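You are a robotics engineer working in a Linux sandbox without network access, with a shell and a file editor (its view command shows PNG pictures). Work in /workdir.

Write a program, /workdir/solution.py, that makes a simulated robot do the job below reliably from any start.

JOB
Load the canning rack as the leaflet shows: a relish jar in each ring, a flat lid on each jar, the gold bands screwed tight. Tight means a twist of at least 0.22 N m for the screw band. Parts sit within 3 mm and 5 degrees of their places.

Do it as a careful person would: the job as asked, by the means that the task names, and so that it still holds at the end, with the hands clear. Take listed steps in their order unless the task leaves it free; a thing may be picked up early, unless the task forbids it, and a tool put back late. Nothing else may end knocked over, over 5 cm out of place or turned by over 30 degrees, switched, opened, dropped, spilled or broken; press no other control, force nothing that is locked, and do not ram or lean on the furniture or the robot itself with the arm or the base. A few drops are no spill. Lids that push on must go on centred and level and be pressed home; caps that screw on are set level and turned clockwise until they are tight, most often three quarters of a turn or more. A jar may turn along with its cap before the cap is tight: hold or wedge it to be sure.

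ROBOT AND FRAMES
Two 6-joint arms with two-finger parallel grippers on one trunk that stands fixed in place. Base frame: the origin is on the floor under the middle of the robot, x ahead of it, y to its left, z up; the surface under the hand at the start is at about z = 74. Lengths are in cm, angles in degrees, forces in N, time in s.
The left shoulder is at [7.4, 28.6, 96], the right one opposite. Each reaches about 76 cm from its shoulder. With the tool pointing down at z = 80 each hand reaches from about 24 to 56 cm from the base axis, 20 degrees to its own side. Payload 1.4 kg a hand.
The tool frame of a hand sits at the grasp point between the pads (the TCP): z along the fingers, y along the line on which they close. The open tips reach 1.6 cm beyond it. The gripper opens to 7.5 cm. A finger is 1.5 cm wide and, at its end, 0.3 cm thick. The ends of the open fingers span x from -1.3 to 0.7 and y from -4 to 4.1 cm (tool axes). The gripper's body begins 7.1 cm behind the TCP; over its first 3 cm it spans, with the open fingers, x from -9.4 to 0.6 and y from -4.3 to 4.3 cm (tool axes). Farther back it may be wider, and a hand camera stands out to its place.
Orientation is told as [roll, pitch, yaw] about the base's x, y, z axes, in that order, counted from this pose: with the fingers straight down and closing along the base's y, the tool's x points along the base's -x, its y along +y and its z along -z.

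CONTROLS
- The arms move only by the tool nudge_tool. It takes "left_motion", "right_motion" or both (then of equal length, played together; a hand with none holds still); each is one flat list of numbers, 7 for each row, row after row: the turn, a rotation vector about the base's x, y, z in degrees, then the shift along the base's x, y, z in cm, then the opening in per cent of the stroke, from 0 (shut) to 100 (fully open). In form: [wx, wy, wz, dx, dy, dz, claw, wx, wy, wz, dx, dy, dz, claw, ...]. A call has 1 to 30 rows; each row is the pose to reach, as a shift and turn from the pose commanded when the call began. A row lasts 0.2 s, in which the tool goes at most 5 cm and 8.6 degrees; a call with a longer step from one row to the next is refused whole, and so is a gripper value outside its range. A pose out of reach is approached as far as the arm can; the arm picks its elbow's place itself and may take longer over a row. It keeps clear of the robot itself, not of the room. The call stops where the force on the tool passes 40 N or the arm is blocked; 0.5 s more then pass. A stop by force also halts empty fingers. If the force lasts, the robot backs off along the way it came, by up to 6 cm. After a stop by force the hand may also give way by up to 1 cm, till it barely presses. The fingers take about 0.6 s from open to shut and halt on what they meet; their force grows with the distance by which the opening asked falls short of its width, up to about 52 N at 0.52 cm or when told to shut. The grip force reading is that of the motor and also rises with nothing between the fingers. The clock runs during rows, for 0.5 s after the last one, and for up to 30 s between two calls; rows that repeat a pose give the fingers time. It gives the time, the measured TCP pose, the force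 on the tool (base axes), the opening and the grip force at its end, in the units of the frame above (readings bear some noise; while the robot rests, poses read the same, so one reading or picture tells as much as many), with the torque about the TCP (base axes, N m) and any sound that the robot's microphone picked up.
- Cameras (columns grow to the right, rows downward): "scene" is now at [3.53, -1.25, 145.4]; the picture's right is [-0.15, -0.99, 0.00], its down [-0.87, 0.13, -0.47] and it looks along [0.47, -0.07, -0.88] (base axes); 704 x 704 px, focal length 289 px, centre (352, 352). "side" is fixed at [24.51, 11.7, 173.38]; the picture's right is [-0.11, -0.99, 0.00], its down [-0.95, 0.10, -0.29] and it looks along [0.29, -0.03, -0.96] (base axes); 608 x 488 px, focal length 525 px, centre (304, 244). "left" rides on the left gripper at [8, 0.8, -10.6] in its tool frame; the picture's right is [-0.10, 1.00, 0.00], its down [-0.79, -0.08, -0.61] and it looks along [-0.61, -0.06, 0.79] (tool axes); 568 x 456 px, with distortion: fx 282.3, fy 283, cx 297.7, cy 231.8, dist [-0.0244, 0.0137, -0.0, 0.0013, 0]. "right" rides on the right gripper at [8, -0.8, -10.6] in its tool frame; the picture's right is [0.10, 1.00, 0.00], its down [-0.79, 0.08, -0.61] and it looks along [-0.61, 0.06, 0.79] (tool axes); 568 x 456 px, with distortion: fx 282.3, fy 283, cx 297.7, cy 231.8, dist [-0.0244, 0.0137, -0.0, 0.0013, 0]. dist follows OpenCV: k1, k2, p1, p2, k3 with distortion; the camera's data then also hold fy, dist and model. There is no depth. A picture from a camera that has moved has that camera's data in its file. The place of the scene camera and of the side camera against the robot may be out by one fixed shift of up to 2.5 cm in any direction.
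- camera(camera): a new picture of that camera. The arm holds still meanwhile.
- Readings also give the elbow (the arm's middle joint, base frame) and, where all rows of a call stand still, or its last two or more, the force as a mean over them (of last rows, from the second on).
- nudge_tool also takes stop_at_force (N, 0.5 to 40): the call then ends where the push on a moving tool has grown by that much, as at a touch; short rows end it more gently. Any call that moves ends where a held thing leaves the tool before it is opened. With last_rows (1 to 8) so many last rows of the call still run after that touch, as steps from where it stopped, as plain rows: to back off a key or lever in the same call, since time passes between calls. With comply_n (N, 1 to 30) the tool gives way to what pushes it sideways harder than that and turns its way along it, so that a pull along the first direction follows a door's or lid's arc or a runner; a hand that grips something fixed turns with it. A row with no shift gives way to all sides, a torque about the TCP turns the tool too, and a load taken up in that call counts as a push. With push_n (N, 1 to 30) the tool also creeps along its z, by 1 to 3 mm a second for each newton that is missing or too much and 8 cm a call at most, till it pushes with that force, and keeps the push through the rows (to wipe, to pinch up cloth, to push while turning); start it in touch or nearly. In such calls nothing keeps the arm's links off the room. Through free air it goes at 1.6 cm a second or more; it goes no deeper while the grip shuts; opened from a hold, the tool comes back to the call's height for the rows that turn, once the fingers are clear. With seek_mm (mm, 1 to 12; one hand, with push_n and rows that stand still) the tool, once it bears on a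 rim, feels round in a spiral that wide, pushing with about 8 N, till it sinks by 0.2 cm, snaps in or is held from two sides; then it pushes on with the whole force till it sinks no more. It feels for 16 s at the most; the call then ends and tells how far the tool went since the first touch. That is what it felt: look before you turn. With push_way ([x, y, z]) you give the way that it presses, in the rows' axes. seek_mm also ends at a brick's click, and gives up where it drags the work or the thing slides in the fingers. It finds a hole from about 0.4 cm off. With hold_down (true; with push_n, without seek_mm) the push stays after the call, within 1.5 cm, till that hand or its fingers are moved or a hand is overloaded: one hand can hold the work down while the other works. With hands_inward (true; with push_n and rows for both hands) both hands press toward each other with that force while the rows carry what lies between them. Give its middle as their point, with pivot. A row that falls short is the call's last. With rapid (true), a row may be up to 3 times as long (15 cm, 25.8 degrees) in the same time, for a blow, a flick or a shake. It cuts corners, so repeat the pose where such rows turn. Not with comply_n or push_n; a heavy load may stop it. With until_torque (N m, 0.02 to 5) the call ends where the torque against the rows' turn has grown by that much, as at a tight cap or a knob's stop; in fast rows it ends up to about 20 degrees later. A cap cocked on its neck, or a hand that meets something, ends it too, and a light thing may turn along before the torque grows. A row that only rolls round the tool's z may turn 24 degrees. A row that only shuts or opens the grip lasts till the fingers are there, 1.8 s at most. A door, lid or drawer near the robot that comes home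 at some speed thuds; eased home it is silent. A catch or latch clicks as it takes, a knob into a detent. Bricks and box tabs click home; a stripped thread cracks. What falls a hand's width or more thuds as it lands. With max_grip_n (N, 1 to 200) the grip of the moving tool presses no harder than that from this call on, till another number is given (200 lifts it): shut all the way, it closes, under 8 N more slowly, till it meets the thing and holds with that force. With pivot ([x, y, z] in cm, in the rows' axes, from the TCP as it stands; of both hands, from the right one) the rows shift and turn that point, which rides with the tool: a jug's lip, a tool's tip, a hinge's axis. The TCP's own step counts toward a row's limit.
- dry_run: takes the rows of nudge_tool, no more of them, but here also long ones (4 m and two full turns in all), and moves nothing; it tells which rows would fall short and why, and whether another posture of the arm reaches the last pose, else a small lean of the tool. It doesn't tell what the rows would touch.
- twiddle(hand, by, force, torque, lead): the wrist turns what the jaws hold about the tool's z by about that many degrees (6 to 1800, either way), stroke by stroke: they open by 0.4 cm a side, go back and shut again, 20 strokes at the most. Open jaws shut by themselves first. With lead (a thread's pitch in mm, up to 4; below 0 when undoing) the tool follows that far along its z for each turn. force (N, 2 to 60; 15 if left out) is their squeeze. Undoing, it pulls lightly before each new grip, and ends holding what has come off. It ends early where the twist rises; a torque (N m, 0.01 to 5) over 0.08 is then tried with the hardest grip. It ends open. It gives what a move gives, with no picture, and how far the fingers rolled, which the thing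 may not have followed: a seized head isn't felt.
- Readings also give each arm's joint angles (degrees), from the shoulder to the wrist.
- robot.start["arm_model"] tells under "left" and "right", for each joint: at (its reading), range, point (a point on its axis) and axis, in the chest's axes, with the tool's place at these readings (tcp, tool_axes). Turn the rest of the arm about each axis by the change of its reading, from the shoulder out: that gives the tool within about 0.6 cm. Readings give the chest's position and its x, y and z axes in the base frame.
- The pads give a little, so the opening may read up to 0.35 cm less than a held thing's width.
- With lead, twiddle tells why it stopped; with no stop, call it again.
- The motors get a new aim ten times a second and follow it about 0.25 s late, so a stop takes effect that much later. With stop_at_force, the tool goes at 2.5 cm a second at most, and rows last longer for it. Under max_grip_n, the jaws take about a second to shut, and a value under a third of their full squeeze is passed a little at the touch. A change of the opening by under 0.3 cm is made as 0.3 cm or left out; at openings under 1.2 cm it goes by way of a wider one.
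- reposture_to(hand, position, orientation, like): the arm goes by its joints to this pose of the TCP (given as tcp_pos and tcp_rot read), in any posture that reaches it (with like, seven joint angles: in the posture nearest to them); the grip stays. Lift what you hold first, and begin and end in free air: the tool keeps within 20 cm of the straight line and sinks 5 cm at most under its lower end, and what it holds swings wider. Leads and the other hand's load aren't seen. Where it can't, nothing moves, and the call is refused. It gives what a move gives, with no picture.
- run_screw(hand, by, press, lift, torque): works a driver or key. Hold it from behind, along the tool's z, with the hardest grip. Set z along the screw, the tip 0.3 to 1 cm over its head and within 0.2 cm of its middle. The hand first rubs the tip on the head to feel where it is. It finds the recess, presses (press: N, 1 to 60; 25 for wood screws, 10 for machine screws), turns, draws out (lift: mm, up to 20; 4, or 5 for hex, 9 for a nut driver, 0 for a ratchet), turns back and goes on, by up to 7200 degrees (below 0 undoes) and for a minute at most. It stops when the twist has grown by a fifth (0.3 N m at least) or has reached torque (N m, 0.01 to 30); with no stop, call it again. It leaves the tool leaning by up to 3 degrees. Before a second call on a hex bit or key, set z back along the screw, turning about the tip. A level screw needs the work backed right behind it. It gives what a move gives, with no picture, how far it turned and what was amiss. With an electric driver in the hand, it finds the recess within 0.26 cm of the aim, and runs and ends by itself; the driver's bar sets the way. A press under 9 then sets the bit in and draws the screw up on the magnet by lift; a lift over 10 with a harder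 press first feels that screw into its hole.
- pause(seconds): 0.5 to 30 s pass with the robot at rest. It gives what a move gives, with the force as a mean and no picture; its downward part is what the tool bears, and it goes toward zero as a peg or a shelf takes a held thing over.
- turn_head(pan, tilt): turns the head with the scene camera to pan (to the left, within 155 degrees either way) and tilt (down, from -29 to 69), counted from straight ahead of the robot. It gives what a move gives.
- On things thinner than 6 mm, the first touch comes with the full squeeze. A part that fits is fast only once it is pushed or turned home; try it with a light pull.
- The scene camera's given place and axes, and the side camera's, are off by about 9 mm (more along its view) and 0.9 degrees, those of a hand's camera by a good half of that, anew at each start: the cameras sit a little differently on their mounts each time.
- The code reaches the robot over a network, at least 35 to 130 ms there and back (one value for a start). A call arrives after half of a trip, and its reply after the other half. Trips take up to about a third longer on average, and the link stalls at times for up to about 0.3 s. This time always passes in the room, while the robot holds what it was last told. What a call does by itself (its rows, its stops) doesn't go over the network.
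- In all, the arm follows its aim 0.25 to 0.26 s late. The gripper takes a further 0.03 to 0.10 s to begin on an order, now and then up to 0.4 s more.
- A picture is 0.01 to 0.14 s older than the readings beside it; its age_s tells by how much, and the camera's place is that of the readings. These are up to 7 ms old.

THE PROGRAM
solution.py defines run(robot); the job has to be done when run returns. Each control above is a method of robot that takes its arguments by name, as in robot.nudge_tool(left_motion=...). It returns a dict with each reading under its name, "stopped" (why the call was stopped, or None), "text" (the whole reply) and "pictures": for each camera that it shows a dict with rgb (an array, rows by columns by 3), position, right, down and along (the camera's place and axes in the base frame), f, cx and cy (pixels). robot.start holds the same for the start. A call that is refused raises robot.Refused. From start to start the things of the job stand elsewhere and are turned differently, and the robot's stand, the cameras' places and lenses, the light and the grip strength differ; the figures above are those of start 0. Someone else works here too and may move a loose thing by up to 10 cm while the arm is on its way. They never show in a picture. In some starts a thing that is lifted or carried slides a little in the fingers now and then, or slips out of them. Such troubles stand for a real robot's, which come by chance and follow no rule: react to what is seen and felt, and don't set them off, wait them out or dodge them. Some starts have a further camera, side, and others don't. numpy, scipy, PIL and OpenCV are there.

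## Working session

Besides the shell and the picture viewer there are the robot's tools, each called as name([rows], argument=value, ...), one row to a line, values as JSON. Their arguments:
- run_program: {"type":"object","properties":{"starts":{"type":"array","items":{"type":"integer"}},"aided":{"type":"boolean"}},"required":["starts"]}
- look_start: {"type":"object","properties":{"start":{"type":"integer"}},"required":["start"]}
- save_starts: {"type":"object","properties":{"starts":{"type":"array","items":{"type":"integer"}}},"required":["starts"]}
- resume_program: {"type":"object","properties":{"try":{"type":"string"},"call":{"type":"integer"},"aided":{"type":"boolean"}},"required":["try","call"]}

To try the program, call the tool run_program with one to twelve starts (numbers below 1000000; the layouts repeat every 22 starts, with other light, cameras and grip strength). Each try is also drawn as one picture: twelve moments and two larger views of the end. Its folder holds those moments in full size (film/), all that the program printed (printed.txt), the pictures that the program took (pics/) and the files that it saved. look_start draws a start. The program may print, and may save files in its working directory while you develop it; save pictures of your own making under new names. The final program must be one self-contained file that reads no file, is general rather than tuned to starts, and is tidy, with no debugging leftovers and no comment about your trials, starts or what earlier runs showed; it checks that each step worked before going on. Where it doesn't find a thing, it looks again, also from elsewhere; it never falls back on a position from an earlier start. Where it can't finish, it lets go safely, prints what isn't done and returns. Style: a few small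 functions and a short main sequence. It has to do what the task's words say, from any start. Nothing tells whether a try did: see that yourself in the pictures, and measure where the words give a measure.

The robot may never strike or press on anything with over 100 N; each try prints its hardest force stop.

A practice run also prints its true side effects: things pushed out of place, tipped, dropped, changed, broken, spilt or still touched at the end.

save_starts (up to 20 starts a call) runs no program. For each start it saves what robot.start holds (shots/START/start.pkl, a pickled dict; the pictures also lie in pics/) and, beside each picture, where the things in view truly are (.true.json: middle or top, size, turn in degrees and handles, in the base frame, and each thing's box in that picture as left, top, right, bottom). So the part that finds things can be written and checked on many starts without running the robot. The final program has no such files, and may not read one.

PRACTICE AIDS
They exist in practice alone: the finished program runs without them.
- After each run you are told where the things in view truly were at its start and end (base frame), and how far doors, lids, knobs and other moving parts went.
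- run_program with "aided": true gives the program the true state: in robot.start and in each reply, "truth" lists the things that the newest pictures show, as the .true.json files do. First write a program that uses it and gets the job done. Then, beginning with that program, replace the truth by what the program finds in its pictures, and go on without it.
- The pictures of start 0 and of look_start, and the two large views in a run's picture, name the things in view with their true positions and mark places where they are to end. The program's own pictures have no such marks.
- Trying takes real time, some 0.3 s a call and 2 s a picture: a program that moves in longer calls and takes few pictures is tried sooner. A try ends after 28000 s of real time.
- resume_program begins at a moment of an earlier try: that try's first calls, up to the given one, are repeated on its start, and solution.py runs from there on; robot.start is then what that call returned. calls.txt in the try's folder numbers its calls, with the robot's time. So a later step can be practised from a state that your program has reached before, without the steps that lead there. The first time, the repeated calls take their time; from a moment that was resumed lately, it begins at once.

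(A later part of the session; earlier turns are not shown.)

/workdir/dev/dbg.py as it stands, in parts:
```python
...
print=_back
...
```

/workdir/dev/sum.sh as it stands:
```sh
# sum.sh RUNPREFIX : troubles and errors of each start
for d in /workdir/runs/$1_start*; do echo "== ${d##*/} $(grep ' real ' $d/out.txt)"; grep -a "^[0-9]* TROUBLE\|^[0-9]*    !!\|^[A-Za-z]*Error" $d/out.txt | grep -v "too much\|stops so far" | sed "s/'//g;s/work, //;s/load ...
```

run_program(starts=[58,59,60,61,62,63,64,65], aided=true)

```text
start 58: the program ran to its end; ended at 1531 s after 866 calls; force stops 0; side effects: none; picture: runs/039_start58/film.png
truly, at the start (base frame, cm): canning rack middle [53.3, 5.5, 76.6], turned -90.0 degrees; relish jar middle [32.0, 10.2, 77.9], turned 21.0 degrees; flat lid middle [28.7, -17.4, 76.4], turned -80.0 degrees; relish jar middle [36.6, 34.3, 77.9], turned 100.0 degrees; flat lid middle [30.2, -25.8, 76.4], turned -80.0 degrees; relish jar middle [50.9, 35.7, 77.9], turned -11.0 degrees; flat lid middle [37.0, -15.9, 76.4], turned -80.0 degrees; relish jar middle [54.3, 23.6, 77.9], turned 87.0 degrees; flat lid middle [38.5, -24.4, 76.4], turned -80.0 degrees; screw band middle [47.8, -11.3, 74.7], turned -97.0 degrees; screw band middle [34.9, -4.5, 74.7], turned 26.0 degrees; screw band middle [59.4, -30.3, 74.7], turned -46.0 degrees; screw band middle [49.3, -23.3, 74.7], turned -12.0 degrees; peg board middle [33.6, -20.9, 75.1], turned -80.0 degrees; white pizza box lid flap middle [42.5, -36.9, 74.1], turned to 0.0 degrees (shut 90.0, open 0.0); white pizza box left lid wing middle [32.4, -47.2, 74.1], turned to 0.0 degrees (shut 90.0, open 0.0)
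truly, at the end (base frame, cm): canning rack middle [47.5, 5.3, 76.6], turned -77.0 degrees; relish jar middle [53.2, 1.4, 78.7], turned -127.0 degrees; flat lid middle [51.0, 10.8, 82.6], turned 141.0 degrees; relish jar middle [51.1, 10.8, 78.7], turned -144.0 degrees; flat lid middle [41.6, 8.8, 82.6], turned 110.0 degrees; relish jar middle [41.5, 8.8, 78.7], turned 125.0 degrees; flat lid middle [53.2, 1.4, 82.6], turned -171.0 degrees; relish jar middle [43.6, -0.6, 78.7], turned -139.0 degrees; flat lid middle [43.6, -0.6, 82.6], turned 146.0 degrees; screw band middle [51.1, 10.8, 82.2], turned 5.0 degrees; screw band middle [53.2, 1.4, 82.2], turned -165.0 degrees; screw band middle [41.5, 8.8, 82.2], turned 98.0 degrees; screw band middle [43.6, -0.6, 82.2], turned 143.0 degrees; peg board middle [33.6, -20.9, 75.1], turned -80.0 degrees; white pizza box left lid wing middle [32.4, -47.2, 74.1], turned to 0.0 degrees (shut 90.0, open 0.0); white pizza box lid flap middle [42.5, -36.9, 74.1], turned to 0.0 degrees (shut 90.0, open 0.0)
truly, parts that move: white pizza box lid flap turns from 90 (shut) to 0 (open) degrees: 0 at the start, 0 to 0 on the way, 0 at the end; white pizza box left lid wing turns from 90 (shut) to 0 (open) degrees: 0 at the start, 0 to 0 on the way, 0 at the end; white pizza box lid turns from 90 (shut) to 0 (open) degrees: 0 at the start, 0 to 0 on the way, 0 at the end; white pizza box right lid wing turns from 90 (shut) to 0 (open) degrees: 0 at the start, 0 to 0 on the way, 0 at the end

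start 59: the program ran to its end; ended at 568 s after 298 calls; force stops 0; side effects: none; picture: runs/039_start59/film.png
truly, at the start (base frame, cm): canning rack middle [44.5, -5.8, 76.6], turned 135.0 degrees; relish jar middle [48.8, 15.0, 77.9], turned -169.0 degrees; flat lid middle [28.5, -15.7, 76.4], turned -139.0 degrees; relish jar middle [63.0, 9.3, 77.9], turned -37.0 degrees; flat lid middle [22.1, -21.4, 76.4], turned -139.0 degrees; relish jar middle [71.3, -5.4, 77.9], turned -28.0 degrees; flat lid middle [34.1, -22.0, 76.4], turned -139.0 degrees; relish jar middle [73.5, 15.6, 77.9], turned 18.0 degrees; flat lid middle [27.6, -27.7, 76.4], turned -139.0 degrees; screw band middle [40.3, -29.7, 74.7], turned 32.0 degrees; screw band middle [35.3, -37.5, 74.7], turned 152.0 degrees; screw band middle [50.9, -26.8, 74.7], turned -45.0 degrees; screw band middle [46.8, -38.9, 74.7], turned 131.0 degrees; peg board middle [28.1, -21.7, 75.1], turned -139.0 degrees; white pizza box lid flap middle [18.1, -35.0, 74.1], turned to 0.0 degrees (shut 90.0, open 0.0); white pizza box right lid wing middle [17.9, -49.4, 74.1], turned to 0.0 degrees (shut 90.0, open 0.0)
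truly, at the end (base frame, cm): canning rack middle [44.5, -5.8, 76.6], turned 135.0 degrees; relish jar middle [51.4, -5.9, 78.7], turned 173.0 degrees; flat lid middle [44.5, 0.8, 82.6], turned -63.0 degrees; relish jar middle [44.5, 0.8, 78.7], turned -54.0 degrees; flat lid middle [22.1, -21.4, 76.4], turned -139.0 degrees; relish jar middle [44.6, -12.6, 78.7], turned 44.0 degrees; flat lid middle [51.4, -5.9, 82.6], turned -87.0 degrees; relish jar middle [37.7, -6.0, 78.7], turned -18.0 degrees; flat lid middle [44.6, -12.6, 82.6], turned -91.0 degrees; screw band middle [40.3, -29.7, 74.7], turned 32.0 degrees; screw band middle [35.3, -37.5, 74.7], turned 152.0 degrees; screw band middle [50.9, -26.8, 74.7], turned -45.0 degrees; screw band middle [46.8, -38.9, 74.7], turned 131.0 degrees; peg board middle [28.1, -21.7, 75.1], turned -139.0 degrees; white pizza box lid flap middle [18.1, -35.0, 74.1], turned to 0.0 degrees (shut 90.0, open 0.0); white pizza box lid middle [10.6, -42.5, 74.1], turned to 0.0 degrees (shut 90.0, open 0.0)
truly, parts that move: white pizza box lid flap turns from 90 (shut) to 0 (open) degrees: 0 at the start, 0 to 0 on the way, 0 at the end; white pizza box right lid wing turns from 90 (shut) to 0 (open) degrees: 0 at the start, 0 to 0 on the way, 0 at the end; white pizza box lid turns from 90 (shut) to 0 (open) degrees: 0 at the start, 0 to 0 on the way, 0 at the end

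start 60: the program ran to its end; ended at 1473 s after 749 calls; force stops 0; side effects: none; picture: runs/039_start60/film.png
truly, at the start (base frame, cm): canning rack middle [55.6, -2.3, 76.6], turned -59.0 degrees; relish jar middle [64.5, 19.5, 77.9], turned 166.0 degrees; flat lid middle [29.8, -4.5, 76.4], turned -138.0 degrees; relish jar middle [76.6, 7.7, 77.9], turned 174.0 degrees; flat lid middle [23.4, -10.2, 76.4], turned -138.0 degrees; relish jar middle [78.7, 18.9, 77.9], turned 58.0 degrees; flat lid middle [35.4, -10.7, 76.4], turned -138.0 degrees; relish jar middle [57.3, 28.0, 77.9], turned 166.0 degrees; flat lid middle [29.0, -16.5, 76.4], turned -138.0 degrees; screw band middle [38.4, -39.3, 74.7], turned -28.0 degrees; screw band middle [36.5, -26.3, 74.7], turned -104.0 degrees; screw band middle [50.7, -26.5, 74.7], turned 43.0 degrees; screw band middle [43.8, -19.4, 74.7], turned -46.0 degrees; white pizza box lid flap middle [21.6, -31.4, 74.1], turned to 0.0 degrees (shut 90.0, open 0.0); peg board middle [29.4, -10.5, 75.1], turned -138.0 degrees; white pizza box lid middle [14.1, -38.9, 74.1], turned to 0.0 degrees (shut 90.0, open 0.0)
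truly, at the end (base frame, cm): canning rack middle [51.6, 0.4, 76.6], turned -63.0 degrees; relish jar middle [53.6, 6.7, 78.7], turned -13.0 degrees; flat lid middle [49.3, -6.1, 82.6], turned 58.0 degrees; relish jar middle [49.3, -6.1, 78.7], turned -52.0 degrees; flat lid middle [45.1, 2.5, 82.6], turned 94.0 degrees; relish jar middle [45.1, 2.5, 78.7], turned 138.0 degrees; flat lid middle [53.6, 6.7, 82.6], turned 140.0 degrees; relish jar middle [58.1, -1.8, 78.7], turned -99.0 degrees; flat lid middle [58.1, -1.8, 82.6], turned 54.0 degrees; screw band middle [53.6, 6.7, 82.2], turned 162.0 degrees; screw band middle [49.3, -6.1, 82.2], turned 33.0 degrees; screw band middle [45.1, 2.5, 82.2], turned -152.0 degrees; screw band middle [58.1, -1.8, 82.2], turned 60.0 degrees; white pizza box lid flap middle [21.6, -31.4, 74.1], turned to 0.0 degrees (shut 90.0, open 0.0); white pizza box lid middle [14.1, -38.9, 74.1], turned to 0.0 degrees (shut 90.0, open 0.0); white pizza box right lid wing middle [21.5, -45.8, 74.1], turned to 0.0 degrees (shut 90.0, open 0.0)
truly, parts that move: white pizza box lid flap turns from 90 (shut) to 0 (open) degrees: 0 at the start, 0 to 0 on the way, 0 at the end; white pizza box lid turns from 90 (shut) to 0 (open) degrees: 0 at the start, 0 to 0 on the way, 0 at the end; white pizza box right lid wing turns from 90 (shut) to 0 (open) degrees: 0 at the start, 0 to 0 on the way, 0 at the end; white pizza box left lid wing turns from 90 (shut) to 0 (open) degrees: 0 at the start, 0 to 0 on the way, 0 at the end

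start 61: the program ran to its end; ended at 1352 s after 739 calls; force stops 0; side effects: none; picture: runs/039_start61/film.png
truly, at the start (base frame, cm): canning rack middle [48.4, 1.1, 76.6], turned -135.0 degrees; relish jar middle [50.0, 24.1, 77.9], turned 87.0 degrees; flat lid middle [25.0, -4.1, 76.4], turned -135.0 degrees; relish jar middle [60.5, 27.9, 77.9], turned -68.0 degrees; flat lid middle [18.9, -10.2, 76.4], turned -135.0 degrees; relish jar middle [72.1, 3.7, 77.9], turned -169.0 degrees; flat lid middle [30.9, -10.1, 76.4], turned -135.0 degrees; relish jar middle [61.8, 14.7, 77.9], turned -38.0 degrees; flat lid middle [24.8, -16.2, 76.4], turned -135.0 degrees; screw band middle [34.6, -21.0, 74.7], turned -145.0 degrees; screw band middle [50.7, -20.3, 74.7], turned -9.0 degrees; screw band middle [44.0, -27.5, 74.7], turned -177.0 degrees; screw band middle [33.5, -32.3, 74.7], turned -33.0 degrees; peg board middle [24.9, -10.2, 75.1], turned -135.0 degrees; white pizza box lid flap middle [18.1, -27.9, 74.1], turned to 0.0 degrees (shut 90.0, open 0.0); white pizza box right lid wing middle [17.9, -42.3, 74.1], turned to 0.0 degrees (shut 90.0, open 0.0)
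truly, at the end (base frame, cm): canning rack middle [48.4, 1.1, 76.6], turned -132.0 degrees; relish jar middle [48.0, 7.9, 78.7], turned -111.0 degrees; flat lid middle [48.9, -5.6, 82.6], turned 25.0 degrees; relish jar middle [48.8, -5.6, 78.7], turned 33.0 degrees; flat lid middle [41.4, 0.6, 82.6], turned -176.0 degrees; relish jar middle [41.4, 0.7, 78.7], turned 15.0 degrees; flat lid middle [55.1, 1.5, 82.6], turned 120.0 degrees; relish jar middle [55.2, 1.5, 78.7], turned 133.0 degrees; flat lid middle [48.1, 7.9, 82.6], turned 143.0 degrees; screw band middle [55.2, 1.5, 82.2], turned 39.0 degrees; screw band middle [48.0, 7.9, 82.2], turned -179.0 degrees; screw band middle [48.8, -5.6, 82.2], turned -56.0 degrees; screw band middle [41.4, 0.7, 82.2], turned -170.0 degrees; white pizza box lid flap middle [18.1, -27.9, 74.1], turned to 0.0 degrees (shut 90.0, open 0.0); white pizza box right lid wing middle [17.9, -42.3, 74.1], turned to 0.0 degrees (shut 90.0, open 0.0); white pizza box lid middle [10.6, -35.4, 74.1], turned to 0.0 degrees (shut 90.0, open 0.0)
truly, parts that move: white pizza box lid flap turns from 90 (shut) to 0 (open) degrees: 0 at the start, 0 to 0 on the way, 0 at the end; white pizza box right lid wing turns from 90 (shut) to 0 (open) degrees: 0 at the start, 0 to 0 on the way, 0 at the end; white pizza box lid turns from 90 (shut) to 0 (open) degrees: 0 at the start, 0 to 0 on the way, 0 at the end

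start 62: the program ran to its end; ended at 1246 s after 638 calls; force stops 0; side effects: none; picture: runs/039_start62/film.png
truly, at the start (base frame, cm): canning rack middle [49.6, 16.7, 76.6], turned -87.0 degrees; relish jar middle [31.0, 26.5, 77.9], turned -123.0 degrees; flat lid middle [32.7, -19.9, 76.4], turned -79.0 degrees; relish jar middle [39.4, 36.8, 77.9], turned -6.0 degrees; flat lid middle [34.3, -28.3, 76.4], turned -79.0 degrees; relish jar middle [28.2, 13.7, 77.9], turned 64.0 degrees; flat lid middle [41.0, -18.3, 76.4], turned -79.0 degrees; relish jar middle [62.2, 36.1, 77.9], turned -139.0 degrees; flat lid middle [42.6, -26.7, 76.4], turned -79.0 degrees; screw band middle [59.1, -3.7, 74.7], turned -56.0 degrees; screw band middle [29.5, 1.9, 74.7], turned 51.0 degrees; screw band middle [63.2, -22.0, 74.7], turned -151.0 degrees; screw band middle [54.5, -23.9, 74.7], turned -3.0 degrees; white pizza box left lid wing middle [32.4, -47.2, 74.1], turned to 0.0 degrees (shut 90.0, open 0.0); white pizza box left back ear middle [31.5, -58.6, 74.1], turned to 0.0 degrees (shut 90.0, open 0.0); white pizza box lid middle [42.5, -47.5, 74.1], turned to 0.0 degrees (shut 90.0, open 0.0)
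truly, at the end (base frame, cm): canning rack middle [43.2, 11.1, 76.6], turned -83.0 degrees; relish jar middle [37.8, 15.1, 78.7], turned 118.0 degrees; flat lid middle [48.8, 7.0, 82.6], turned -121.0 degrees; relish jar middle [48.7, 7.1, 78.7], turned 161.0 degrees; flat lid middle [37.8, 15.0, 82.6], turned 165.0 degrees; relish jar middle [47.3, 16.7, 78.7], turned -56.0 degrees; flat lid middle [47.4, 16.7, 82.6], turned -126.0 degrees; relish jar middle [39.2, 5.7, 78.7], turned -10.0 degrees; flat lid middle [39.2, 5.7, 82.6], turned 150.0 degrees; screw band middle [47.3, 16.7, 82.2], turned 134.0 degrees; screw band middle [48.7, 7.1, 82.2], turned -129.0 degrees; screw band middle [39.2, 5.7, 82.2], turned -22.0 degrees; screw band middle [37.8, 15.1, 82.2], turned 138.0 degrees; white pizza box left lid wing middle [32.4, -47.2, 74.1], turned to 0.0 degrees (shut 90.0, open 0.0); peg board middle [37.7, -23.3, 75.1], turned -79.0 degrees; white pizza box lid flap middle [42.5, -36.9, 74.1], turned to 0.0 degrees (shut 90.0, open 0.0)
truly, parts that move: white pizza box left lid wing turns from 90 (shut) to 0 (open) degrees: 0 at the start, 0 to 0 on the way, 0 at the end; white pizza box left back ear turns from 90 (shut) to 0 (open) degrees: 0 at the start, 0 to 0 on the way, 0 at the end; white pizza box lid turns from 90 (shut) to 0 (open) degrees: 0 at the start, 0 to 0 on the way, 0 at the end; white pizza box lid flap turns from 90 (shut) to 0 (open) degrees: 0 at the start, 0 to 0 on the way, 0 at the end; white pizza box right lid wing turns from 90 (shut) to 0 (open) degrees: 0 at the start, 0 to 0 on the way, 0 at the end

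start 63: the program ran to its end; ended at 425 s after 227 calls; force stops 0; side effects: none; picture: runs/039_start63/film.png
truly, at the start (base frame, cm): canning rack middle [48.1, -5.4, 76.6], turned -136.0 degrees; relish jar middle [71.5, 14.8, 77.9], turned -1.0 degrees; flat lid middle [27.8, -12.1, 76.4], turned -148.0 degrees; relish jar middle [61.5, 22.4, 77.9], turned 25.0 degrees; flat lid middle [20.4, -16.6, 76.4], turned -148.0 degrees; relish jar middle [63.5, 3.8, 77.9], turned -120.0 degrees; flat lid middle [32.2, -19.2, 76.4], turned -148.0 degrees; relish jar middle [50.1, 15.9, 77.9], turned 136.0 degrees; flat lid middle [24.9, -23.8, 76.4], turned -148.0 degrees; screw band middle [40.1, 9.8, 74.7], turned 65.0 degrees; screw band middle [48.2, -43.7, 74.7], turned -30.0 degrees; screw band middle [40.8, -25.8, 74.7], turned 1.0 degrees; screw band middle [38.8, -39.2, 74.7], turned 26.0 degrees; peg board middle [26.3, -17.9, 75.1], turned -148.0 degrees; white pizza box lid flap middle [18.1, -35.0, 74.1], turned to 0.0 degrees (shut 90.0, open 0.0); white pizza box lid middle [10.6, -42.5, 74.1], turned to 0.0 degrees (shut 90.0, open 0.0)
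truly, at the end (base frame, cm): canning rack middle [48.1, -5.4, 76.6], turned -136.0 degrees; relish jar middle [48.1, -12.3, 78.7], turned -34.0 degrees; flat lid middle [48.2, 1.2, 82.6], turned -76.0 degrees; relish jar middle [54.9, -5.7, 78.7], turned -3.0 degrees; flat lid middle [20.4, -16.6, 76.4], turned -148.0 degrees; relish jar middle [41.4, -5.4, 78.7], turned -141.0 degrees; flat lid middle [54.9, -5.8, 82.6], turned -137.0 degrees; relish jar middle [48.3, 1.2, 78.7], turned 119.0 degrees; flat lid middle [48.1, -12.4, 82.6], turned -141.0 degrees; screw band middle [40.1, 9.8, 74.7], turned 65.0 degrees; screw band middle [48.2, -43.7, 74.7], turned -30.0 degrees; screw band middle [40.8, -25.8, 74.7], turned 1.0 degrees; screw band middle [38.8, -39.2, 74.7], turned 26.0 degrees; peg board middle [26.3, -17.9, 75.1], turned -148.0 degrees; white pizza box lid flap middle [18.1, -35.0, 74.1], turned to 0.0 degrees (shut 90.0, open 0.0); white pizza box lid middle [10.6, -42.5, 74.1], turned to 0.0 degrees (shut 90.0, open 0.0)
truly, parts that move: white pizza box lid flap turns from 90 (shut) to 0 (open) degrees: 0 at the start, 0 to 0 on the way, 0 at the end; white pizza box lid turns from 90 (shut) to 0 (open) degrees: 0 at the start, 0 to 0 on the way, 0 at the end; white pizza box right lid wing turns from 90 (shut) to 0 (open) degrees: 0 at the start, 0 to 0 on the way, 0 at the end

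start 64: the program ran to its end; ended at 1610 s after 801 calls; force stops 0; side effects: none; picture: runs/039_start64/film.png
truly, at the start (base frame, cm): canning rack middle [55.5, 8.1, 76.6], turned -135.0 degrees; relish jar middle [44.8, 19.9, 77.9], turned -127.0 degrees; flat lid middle [29.7, 2.0, 76.4], turned -113.0 degrees; relish jar middle [75.2, 15.7, 77.9], turned -52.0 degrees; flat lid middle [26.3, -5.9, 76.4], turned -113.0 degrees; relish jar middle [66.8, 27.6, 77.9], turned 75.0 degrees; flat lid middle [37.4, -1.3, 76.4], turned -113.0 degrees; relish jar middle [53.6, 30.1, 77.9], turned 58.0 degrees; flat lid middle [34.0, -9.2, 76.4], turned -113.0 degrees; screw band middle [68.8, -3.4, 74.7], turned 138.0 degrees; screw band middle [44.5, -33.6, 74.7], turned 39.0 degrees; screw band middle [52.7, -15.3, 74.7], turned -138.0 degrees; screw band middle [40.5, -18.2, 74.7], turned -42.0 degrees; peg board middle [31.8, -3.6, 75.1], turned -113.0 degrees; white pizza box lid flap middle [25.1, -20.8, 74.1], turned to 0.0 degrees (shut 90.0, open 0.0); white pizza box lid middle [17.6, -28.3, 74.1], turned to 0.0 degrees (shut 90.0, open 0.0)
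truly, at the end (base frame, cm): canning rack middle [50.9, 10.8, 76.6], turned -179.0 degrees; relish jar middle [46.4, 5.9, 78.7], turned 22.0 degrees; flat lid middle [46.5, 5.9, 82.6], turned 180.0 degrees; relish jar middle [46.2, 15.7, 78.7], turned -102.0 degrees; flat lid middle [47.9, 15.7, 82.8], turned 24.0 degrees; relish jar middle [55.6, 15.9, 78.7], turned 108.0 degrees; flat lid middle [55.7, 5.9, 82.6], turned 166.0 degrees; relish jar middle [55.7, 5.9, 78.7], turned -146.0 degrees; flat lid middle [55.6, 15.8, 82.6], turned 58.0 degrees; screw band middle [57.3, 26.2, 74.7], turned -170.0 degrees; screw band middle [46.4, 5.9, 82.2], turned -122.0 degrees; screw band middle [55.6, 15.9, 82.2], turned -43.0 degrees; screw band middle [55.7, 5.9, 82.2], turned 141.0 degrees; white pizza box right lid wing middle [25.0, -35.2, 74.1], turned to 0.0 degrees (shut 90.0, open 0.0); white pizza box lid middle [17.6, -28.3, 74.1], turned to 0.0 degrees (shut 90.0, open 0.0); white pizza box right back ear middle [17.6, -44.0, 74.1], turned to 0.0 degrees (shut 90.0, open 0.0)
truly, parts that move: white pizza box lid flap turns from 90 (shut) to 0 (open) degrees: 0 at the start, 0 to 0 on the way, 0 at the end; white pizza box lid turns from 90 (shut) to 0 (open) degrees: 0 at the start, 0 to 0 on the way, 0 at the end; white pizza box right lid wing turns from 90 (shut) to 0 (open) degrees: 0 at the start, 0 to 0 on the way, 0 at the end; white pizza box right back ear turns from 90 (shut) to 0 (open) degrees: 0 at the start, 0 to 0 on the way, 0 at the end; white pizza box left lid wing turns from 90 (shut) to 0 (open) degrees: 0 at the start, 0 to 0 on the way, 0 at the end

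start 65: the program ran to its end; ended at 1420 s after 703 calls; force stops 0; side effects: none; picture: runs/039_start65/film.png
truly, at the start (base frame, cm): canning rack middle [30.9, 18.3, 76.6], turned -9.0 degrees; relish jar middle [26.6, 48.9, 77.9], turned 133.0 degrees; flat lid middle [23.8, -1.1, 76.4], turned -87.0 degrees; relish jar middle [49.3, 52.7, 77.9], turned 11.0 degrees; flat lid middle [24.3, -9.7, 76.4], turned -87.0 degrees; relish jar middle [50.0, 41.9, 77.9], turned -26.0 degrees; flat lid middle [32.2, -0.6, 76.4], turned -87.0 degrees; relish jar middle [38.1, 53.8, 77.9], turned 62.0 degrees; flat lid middle [32.7, -9.2, 76.4], turned -87.0 degrees; screw band middle [50.3, 9.6, 74.7], turned -179.0 degrees; screw band middle [46.8, -2.1, 74.7], turned -65.0 degrees; screw band middle [46.0, -11.0, 74.7], turned 88.0 degrees; screw band middle [66.0, -2.7, 74.7], turned 15.0 degrees; white pizza box left back ear middle [26.5, -43.6, 74.1], turned to 0.0 degrees (shut 90.0, open 0.0); white pizza box left lid wing middle [27.4, -32.2, 74.1], turned to 0.0 degrees (shut 90.0, open 0.0); white pizza box back wall middle [37.5, -43.6, 74.1], turned to -0.0 degrees (shut 90.0, open 0.0)
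truly, at the end (base frame, cm): canning rack middle [32.6, 17.2, 76.6], turned 4.0 degrees; relish jar middle [37.7, 12.8, 78.7], turned 134.0 degrees; flat lid middle [37.7, 12.8, 82.6], turned 158.0 degrees; relish jar middle [28.1, 12.3, 78.7], turned -11.0 degrees; flat lid middle [28.2, 12.3, 82.6], turned -167.0 degrees; relish jar middle [27.6, 21.9, 78.7], turned 38.0 degrees; flat lid middle [37.1, 22.3, 82.6], turned 143.0 degrees; relish jar middle [37.1, 22.3, 78.7], turned 33.0 degrees; flat lid middle [27.7, 21.9, 82.6], turned 161.0 degrees; screw band middle [37.1, 22.3, 82.2], turned -65.0 degrees; screw band middle [27.6, 21.9, 82.2], turned 73.0 degrees; screw band middle [28.1, 12.3, 82.2], turned -133.0 degrees; screw band middle [37.7, 12.8, 82.2], turned 114.0 degrees; white pizza box left lid wing middle [27.4, -32.2, 74.1], turned to 0.0 degrees (shut 90.0, open 0.0); white pizza box left back ear middle [26.5, -43.6, 74.1], turned to 0.0 degrees (shut 90.0, open 0.0); peg board middle [28.3, -5.2, 75.1], turned -87.0 degrees
truly, parts that move: white pizza box left back ear turns from 90 (shut) to 0 (open) degrees: 0 at the start, 0 to 0 on the way, 0 at the end; white pizza box left lid wing turns from 90 (shut) to 0 (open) degrees: 0 at the start, 0 to 0 on the way, 0 at the end; white pizza box back wall turns from 90 (shut) to 0 (open) degrees: -0 at the start, -0 to -0 on the way, -0 at the end; white pizza box lid turns from 90 (shut) to 0 (open) degrees: 0 at the start, 0 to 0 on the way, 0 at the end; white pizza box lid flap turns from 90 (shut) to 0 (open) degrees: 0 at the start, 0 to 0 on the way, 0 at the end; white pizza box right lid wing turns from 90 (shut) to 0 (open) degrees: 0 at the start, 0 to 0 on the way, 0 at the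 end
```

```bash
cd /workdir; sh dev/sum.sh 039 180; cat > dev/t58.py <<'E'
import sys,re,glob
for f in sorted(glob.glob(f'/workdir/runs/{sys.argv[1]}_*/out.txt')):
    o=f.split('/')[-2];r0=None
    for l in open(f):
        if 'TIGHTEN' in l: o+='\n '+' '.join(l.split()[:7])+':'
        elif ' stroke ' in l:
            y=[int(x) for x in re.findall(r' y(-?\d+)',l)];o+=f' {l.split()[2]}'+(f'/{(y[2]-y[0])%360}' if len(y)==3 else '')
        elif ' END ' in l: o+=('\n  END' if ' END 0' in l else '')+f" {l.split()[3]}"+(lambda m:f"({sum(float(x)**2 for x in m[1].split()[:2])**.5:.2f})" if m else '')(re.search(r'jar \[(.*?)\]',l))
    print(o)
E
python3 dev/t58.py 039 | cut -c1-200
```

```text
== 039_start58 866 real 1765
26 TROUBLE the rack has moved @ [prepare, learn_arms]
== 039_start59 298 real 546
219    !! None right hand out of reach, approached as far as the arm can: row 3 (row 3: the arm would meet the robots body; short by 0.6 cm and 0.0 degrees)
219 TROUBLE the right arm stopped: out of reach @ [pick_up, grasp, approach, follow, send]
232    !! None right hand out of reach, approached as far as the arm can: row 5 (row 5: the arm would meet the robots body; short by 1.0 cm and 0.0 degrees)
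236    !! None right hand out of reach, approached as far as the arm can: row 4 (row 4: the arm would meet the robots body; short by 0.4 cm and 0.0 degrees)
236 TROUBLE the right arm stopped: out of reach @ [pick_up, grasp, approach, follow, send]
252    !! None right hand out of reach, approached as far as the arm can: row 3 (row 3: the arm would meet the robots body; short by 0.8 cm and 0.0 degrees)
252 TROUBLE the right arm stopped: out of reach @ [pick_up, grasp, approach, follow, send]
267    !! None right hand out of reach, approached as far as the arm can: row 2 (row 2: the arm would meet the robots body; short by 0.3 cm and 0.0 degrees)
267 TROUBLE the right arm stopped: out of reach @ [pick_up, grasp, approach, follow, send]
282    !! None right hand out of reach, approached as far as the arm can: row 3 (row 3: the arm would meet the robots body; short by 1.0 cm and 0.0 degrees)
282 TROUBLE the right arm stopped: out of reach @ [pick_up, grasp, approach, follow, send]
297    !! None right hand out of reach, approached as far as the arm can: row 2 (row 2: the arm would meet the robots body; short by 0.6 cm and 0.0 degrees)
297 TROUBLE the right arm stopped: out of reach @ [pick_up, grasp, approach, follow, send]
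== 039_start60 749 real 1635
670 TROUBLE something holds the left hand back @ [slide_rack, settle]
== 039_start61 739 real 1529
== 039_start62 638 real 1464
605 TROUBLE the work makes no headway @ [work]
609 TROUBLE the work makes no headway @ [work]
616 TROUBLE the work makes no headway @ [work]
623 TROUBLE the work makes no headway @ [work]
630 TROUBLE the work makes no headway @ [work]
637 TROUBLE the work makes no headway @ [work]
== 039_start63 227 real 430
164    !! None right hand out of reach, approached as far as the arm can: row 7 (row 7: the arm would meet the robots body; short by 0.3 cm and 4.0 degrees)
164 TROUBLE the right arm stopped: out of reach @ [pick_up, travel, follow, send]
180    !! None right hand out of reach, approached as far as the arm can: row 8 (row 8: the arm would meet the robots body; short by 0.5 cm and 0.0 degrees)
181    !! None right hand out of reach, approached as far as the arm can: row 1 (row 1: the arm would meet the robots body; short by 0.9 cm and 2.0 degrees)
182    !! None right hand out of reach, approached as far as the arm can: row 1 (row 1: the arm would meet the robots body; short by 0.9 cm and 2.0 degrees)
182 TROUBLE the right arm stopped: out of reach @ [pick_up, grasp, approach, settle, send]
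187    !! None right hand out of reach, approached as far as the arm can: row 3 (row 3: the arm would meet the robots body; short by 1.4 cm and 2.0 degrees)
187 TROUBLE the right arm stopped: out of reach @ [recover, park, travel, follow, send]
202    !! None right hand out of reach, approached as far as the arm can: row 7 (row 7: the arm would meet the robots body; short by 0.4 cm and 0.0 degrees)
203    !! None right hand out of reach, approached as far as the arm can: row 1 (row 1: the arm would meet the robots body; short by 1.0 cm and 2.0 degrees)
204    !! None right hand out of reach, approached as far as the arm can: row 1 (row 1: the arm would meet the robots body; short by 0.9 cm and 1.0 degrees)
204 TROUBLE the right arm stopped: out of reach @ [pick_up, grasp, approach, settle, send]
209    !! None right hand out of reach, approached as far as the arm can: row 3 (row 3: the arm would meet the robots body; short by 1.1 cm and 1.0 degrees)
209 TROUBLE the right arm stopped: out of reach @ [recover, park, travel, follow, send]
225    !! None right hand out of reach, approached as far as the arm can: row 1 (row 1: the arm would meet the robots body; short by 0.9 cm and 2.0 degrees)
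226    !! None right hand out of reach, approached as far as the arm can: row 1 (row 1: the arm would meet the robots body; short by 0.9 cm and 2.0 degrees)
226 TROUBLE the right arm stopped: out of reach @ [pick_up, grasp, approach, settle, send]
== 039_start64 801 real 2227
439 TROUBLE the band is not where it should be @ [pick_up, refit]
509 TROUBLE the band does not go over the neck of its jar @ [seat_band, start_band]
591 TROUBLE the band does not go over the neck of its jar @ [seat_band, start_band]
670 TROUBLE the band does not go over the neck of its jar @ [seat_band, start_band]
749 TROUBLE the band does not go over the neck of its jar @ [seat_band, start_band]
800 TROUBLE no loose lid is to be seen @ [recover, survey]
== 039_start65 703 real 1566
9    !! None left hand out of reach, approached as far as the arm can: row 6 (row 6: the arm would meet the robots body; short by 0.7 cm and 2.0 degrees)
480 TROUBLE something holds the left hand back @ [tighten_next, slide_rack, settle]
677 TROUBLE the work makes no headway @ [work]
681 TROUBLE the work makes no headway @ [work]
688 TROUBLE the work makes no headway @ [work]
695 TROUBLE the work makes no headway @ [work]
702 TROUBLE the work makes no headway @ [work]
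039_start58
 451 TIGHTEN 1 r p61 h90 c9.4: 0.51/284 0.67/282
 485 TIGHTEN 0 l p61 h-96 c8.7: 0.54/334 0.42/333
 520 TIGHTEN 2 r p61 h90 c8.9: 0.47/322 0.65/321
 664 TIGHTEN 3 l p61 h-90 c10.1: 0.49/150 0.63/149
  END 4(0.28) 4(0.36) 4(0.32) 4(0.23)
039_start59
  END 1(0.20) 2(0.11) 2(0.17) 2(0.16)
039_start60
 491 TIGHTEN 0 l p61 h-84 c8.9: 0.4/71 0.45/70 0.49/70
 533 TIGHTEN 1 r p61 h108 c8.9: 0.46/85 0.45/85
 570 TIGHTEN 2 r p61 h96 c8.6: 0.45/160 0.49/159
 617 TIGHTEN 3 l p61 h-90 c9.5: 0.08/182 0.38/176 0.43/175 0.45/175
  END 4(0.07) 4(0.22) 4(0.13) 4(0.16)
039_start61
 454 TIGHTEN 1 l p63 h-72 c9.0: 0.23/178 0.42/175 0.47/175
 516 TIGHTEN 3 l p65 h-96 c10.0: 0.43/266 0.48/266
 566 TIGHTEN 0 l p61 h-96 c8.7: 0.35/294 0.45/293 0.44/292
 604 TIGHTEN 2 r p61 h84 c9.0: 0.4/272 0.53/271 0.43/271
  END 4(0.07) 4(0.25) 4(0.07) 4(0.07)
039_start62
 474 TIGHTEN 1 r p61 h96 c8.5: 0.43/349 0.49/348
 509 TIGHTEN 2 r p65 h90 c10.4: 0.28/72 0.62/69 0.6/69
 566 TIGHTEN 0 l p61 h-84 c8.9: 0.35/22 0.41/21 0.44/20
  END 4(0.17) 4(0.17) 4(0.23) 3(0.28)
039_start63
  END 2(0.18) 1(0.13) 2(0.18) 2(0.18)
039_start64
  END 3(0.24) 1(0.26) 3(0.20) 3(0.21)
039_start65
 396 TIGHTEN 0 l p61 h-72 c9.5: 0.44/262 0.42/262
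 434 TIGHTEN 3 r p61 h96 c9.8: 0.46/340 0.51/340
 487 TIGHTEN 2 r p61 h90 c9.5: 0.38/240 0.57/239 0.65/238
  END 4(0.07) 3(0.29) 4(0.21) 4(0.03)
```

```bash
cd /workdir; sed -n '/^664 TIGHTEN/,$p' runs/039_start58/out.txt | grep -v "step \|stroke\|shut" | cut -c1-150 | sed 's/lid \[.*band \[[^]]*\] y[-0-9]* t0//' | head -90
```

```text
664 TIGHTEN 3 l p61 h-90 c10.1 r p53 h90 c0.0
666    sight#120 True err [1.17 0.08 0.07] 0.6
666   rings [4, 4, 4, 3] [0.58 0.61 0.84] [0.47 0.81 0.94] [0.38 0.45 0.67] [0.53 0.64 1.17]
670    fit#121 band moved [-0.04  0.63 -0.26] s0.84 err [ 0.85  0.73 -0.2 ] t0
671    faced [-0.04  0.63 -0.26]
675    fit#122 closed moved [ 0.09 -0.07 -0.09] s0.52 err [ 0.98  0.02 -0.03] t0
675    faced [ 0.09 -0.07 -0.09]
699  TIGHT  jar [-0.18 -0.07  0.  ] y-143 t0  rack [47.5  5.4] -78
699 STEP [4, 4, 4, 4]
701    sight#123 True err [1.14 0.08 0.08] 0.7
701   rings [4, 4, 4, 4] [0.55 0.62 0.86] [0.47 0.81 0.94] [0.48 0.82 1.08] [0.48 0.55 1.13]
701    fit#123 band moved [ 0.15 -0.17 -0.02] s0.83 err [1.17 0.03 0.06] t0
701    fit#123 band moved [ 0.22 -0.11 -0.02] s0.86 err [1.15 0.06 0.06] t0
701    fit#123 band moved [ 0.25  0.07 -0.01] s0.91 err [1.1  0.14 0.07] t0
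701    fit#123 band moved [-0.22 -0.05 -0.02] s0.87 err [1.03 0.15 0.06] t0
701 CENTRE 0 [-0.15  0.17  0.  ]  jar [ 0.07 -0.18  0.  ] y122 t0  rack [47.5  5.4] -78
704    fit#124 band moved [-0.14  0.15 -0.25] s0.91 err [ 1.03  0.18 -0.17] t0
712   centred  jar [-0.07 -0.18  0.  ] y123 t0  rack [47.5  5.4] -77
712 CENTRE 1 [-0.22  0.11  0.  ]  jar [ 0.18 -0.07  0.  ] y-134 t0  rack [47.5  5.4] -77
715    fit#125 band moved [ 0.06  0.01 -0.2 ] s0.92 err [ 1.21  0.07 -0.12] t0
724   centred  jar [-0.22 -0.17  0.  ] y-137 t0  rack [47.5  5.4] -77
724 CENTRE 2 [-0.25 -0.07  0.  ]  jar [ 0.27 -0.02  0.  ] y-123 t0  rack [47.5  5.4] -77
728    fit#126 band moved [ 0.37  0.04 -0.04] s0.93 err [1.47 0.18 0.04] t0
736   centred  jar [-0.13 -0.32  0.  ] y-122 t0  rack [47.5  5.4] -77
736 CENTRE 3 [0.22 0.05 0.  ]  jar [-0.08 -0.13  0.  ] y-143 t0  rack [47.5  5.4] -77
739    fit#127 band moved [ 0.22  0.12 -0.12] s0.94 err [ 1.25  0.27 -0.04] t0
747   centred  jar [ 0.02 -0.23  0.  ] y-144 t0  rack [47.5  5.4] -77
749    sight#128 True err [1.13 0.05 0.06] -0.3
749   rings [4, 4, 4, 4] [0.56 0.56 0.88] [0.46 0.82 0.88] [0.49 0.83 1.1 ] [0.49 0.55 1.1 ]
749    fit#128 band moved [-0.05 -0.24 -0.05] s0.80 err [1.17 0.02 0.01] t0
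749    fit#128 band moved [-0.2  -0.24 -0.02] s0.87 err [ 1.11 -0.    0.05] t0
749    fit#128 band moved [-0.11 -0.2  -0.01] s0.92 err [1.14 0.13 0.05] t0
749    fit#128 band moved [-0.08 -0.16 -0.02] s0.85 err [1.06 0.1  0.04] t0
749 CENTRE 0 [0.05 0.24 0.  ]  jar [-0.07 -0.18  0.  ] y123 t0  rack [47.5  5.4] -77
753    fit#129 band moved [-0.11  0.16 -0.23] s0.90 err [ 1.06  0.18 -0.17] t0
764   centred  jar [-0.07 -0.18  0.  ] y122 t0  rack [47.5  5.3] -77
764 CENTRE 1 [0.2  0.24 0.  ]  jar [-0.22 -0.07  0.  ] y-137 t0  rack [47.5  5.3] -77
767    fit#130 band moved [ 0.04  0.03 -0.17] s0.93 err [ 1.15  0.03 -0.11] t0
775   centred  jar [-0.32 -0.07  0.  ] y-138 t0  rack [47.5  5.3] -77
775 CENTRE 2 [0.11 0.2  0.  ]  jar [-0.13 -0.22  0.  ] y-122 t0  rack [47.5  5.3] -77
779    fit#131 band moved [ 0.42  0.04 -0.  ] s0.92 err [1.56 0.17 0.06] t0
789   centred  jar [-0.03 -0.32  0.  ] y-123 t0  rack [47.5  5.3] -77
791    sight#132 True err [1.23 0.28 0.1 ] 0.0
791   rings [4, 4, 4, 4] [0.57 0.59 0.91] [0.47 0.8  0.96] [0.49 0.81 1.11] [0.47 0.51 1.08]
791    fit#132 band moved [-0.02 -0.26 -0.04] s0.80 err [1.28 0.2  0.05] t0
791    fit#132 band moved [-0.24 -0.2  -0.03] s0.86 err [1.31 0.15 0.07] t0
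791    fit#132 band moved [-0.   -0.25 -0.01] s0.91 err [1.26 0.35 0.08] t0
791    fit#132 band moved [-0.08 -0.16 -0.02] s0.83 err [1.14 0.25 0.07] t0
791 CENTRE 0 [0.02 0.26 0.  ]  jar [-0.07 -0.18  0.  ] y122 t0  rack [47.5  5.3] -77
794    fit#133 band moved [-0.22  0.02 -0.24] s0.91 err [ 1.06  0.22 -0.14] t0
802   centred  jar [-0.17 -0.08  0.  ] y123 t0  rack [47.5  5.3] -77
802 CENTRE 1 [0.24 0.2  0.  ]  jar [-0.32 -0.07  0.  ] y-138 t0  rack [47.5  5.3] -77
806    fit#134 band moved [-0.08 -0.11 -0.21] s0.92 err [ 1.24  0.04 -0.11] t0
816   centred  jar [-0.22 -0.17  0.  ] y-138 t0  rack [47.5  5.3] -77
816 CENTRE 2 [0.   0.25 0.  ]  jar [-0.03 -0.32  0.  ] y-123 t0  rack [47.5  5.3] -77
819    fit#135 band moved [ 0.23 -0.16 -0.04] s0.93 err [1.49 0.19 0.06] t0
827   centred  jar [-0.03 -0.32  0.  ] y-126 t0  rack [47.5  5.3] -77
829    sight#136 True err [1.24 0.31 0.09] 0.0
829   rings [4, 4, 4, 4] [0.57 0.58 0.85] [0.47 0.81 0.96] [0.49 0.82 1.11] [0.47 0.53 1.08]
829    fit#136 band moved [-0.11 -0.22 -0.04] s0.78 err [1.3  0.27 0.05] t0
829    fit#136 band moved [-0.19 -0.26 -0.02] s0.87 err [1.27 0.22 0.07] t0
829    fit#136 band moved [-0.01 -0.25 -0.02] s0.92 err [1.27 0.38 0.07] t0
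829    fit#136 band moved [-0.07 -0.16 -0.02] s0.83 err [1.15 0.39 0.07] t0
829 CENTRE 0 [0.11 0.22 0.  ]  jar [-0.17 -0.18  0.  ] y123 t0  rack [47.5  5.3] -77
832    fit#137 band moved [-0.24 -0.02 -0.22] s0.91 err [ 1.05  0.25 -0.13] t0
840   centred  jar [-0.27 -0.08  0.  ] y125 t0  rack [47.5  5.3] -77
840 CENTRE 1 [0.19 0.26 0.  ]  jar [-0.22 -0.17  0.  ] y-138 t0  rack [47.5  5.3] -77
843    fit#138 band moved [-0.08 -0.18 -0.2 ] s0.92 err [ 1.19  0.05 -0.11] t0
851   centred  jar [-0.32 -0.17  0.  ] y-139 t0  rack [47.5  5.3] -77
851 CENTRE 2 [0.01 0.25 0.  ]  jar [-0.03 -0.32  0.  ] y-126 t0  rack [47.5  5.3] -77
854    fit#139 band moved [ 0.24 -0.22 -0.04] s0.92 err [1.5  0.16 0.05] t0
864   centred  jar [-0.03 -0.32  0.  ] y-127 t0  rack [47.5  5.3] -77
866 END 0 4  jar [-0.27 -0.08  0.  ] y125 t0  rack [47.5  5.3] -77
866 END 1 4  jar [-0.32 -0.17  0.  ] y-139 t0  rack [47.5  5.3] -77
866 END 2 4  jar [-0.03 -0.32  0.  ] y-127 t0  rack [47.5  5.3] -77
866 END 3 4  jar [ 0.02 -0.23  0.  ] y-144 t0  rack [47.5  5.3] -77
866 real 1765
```

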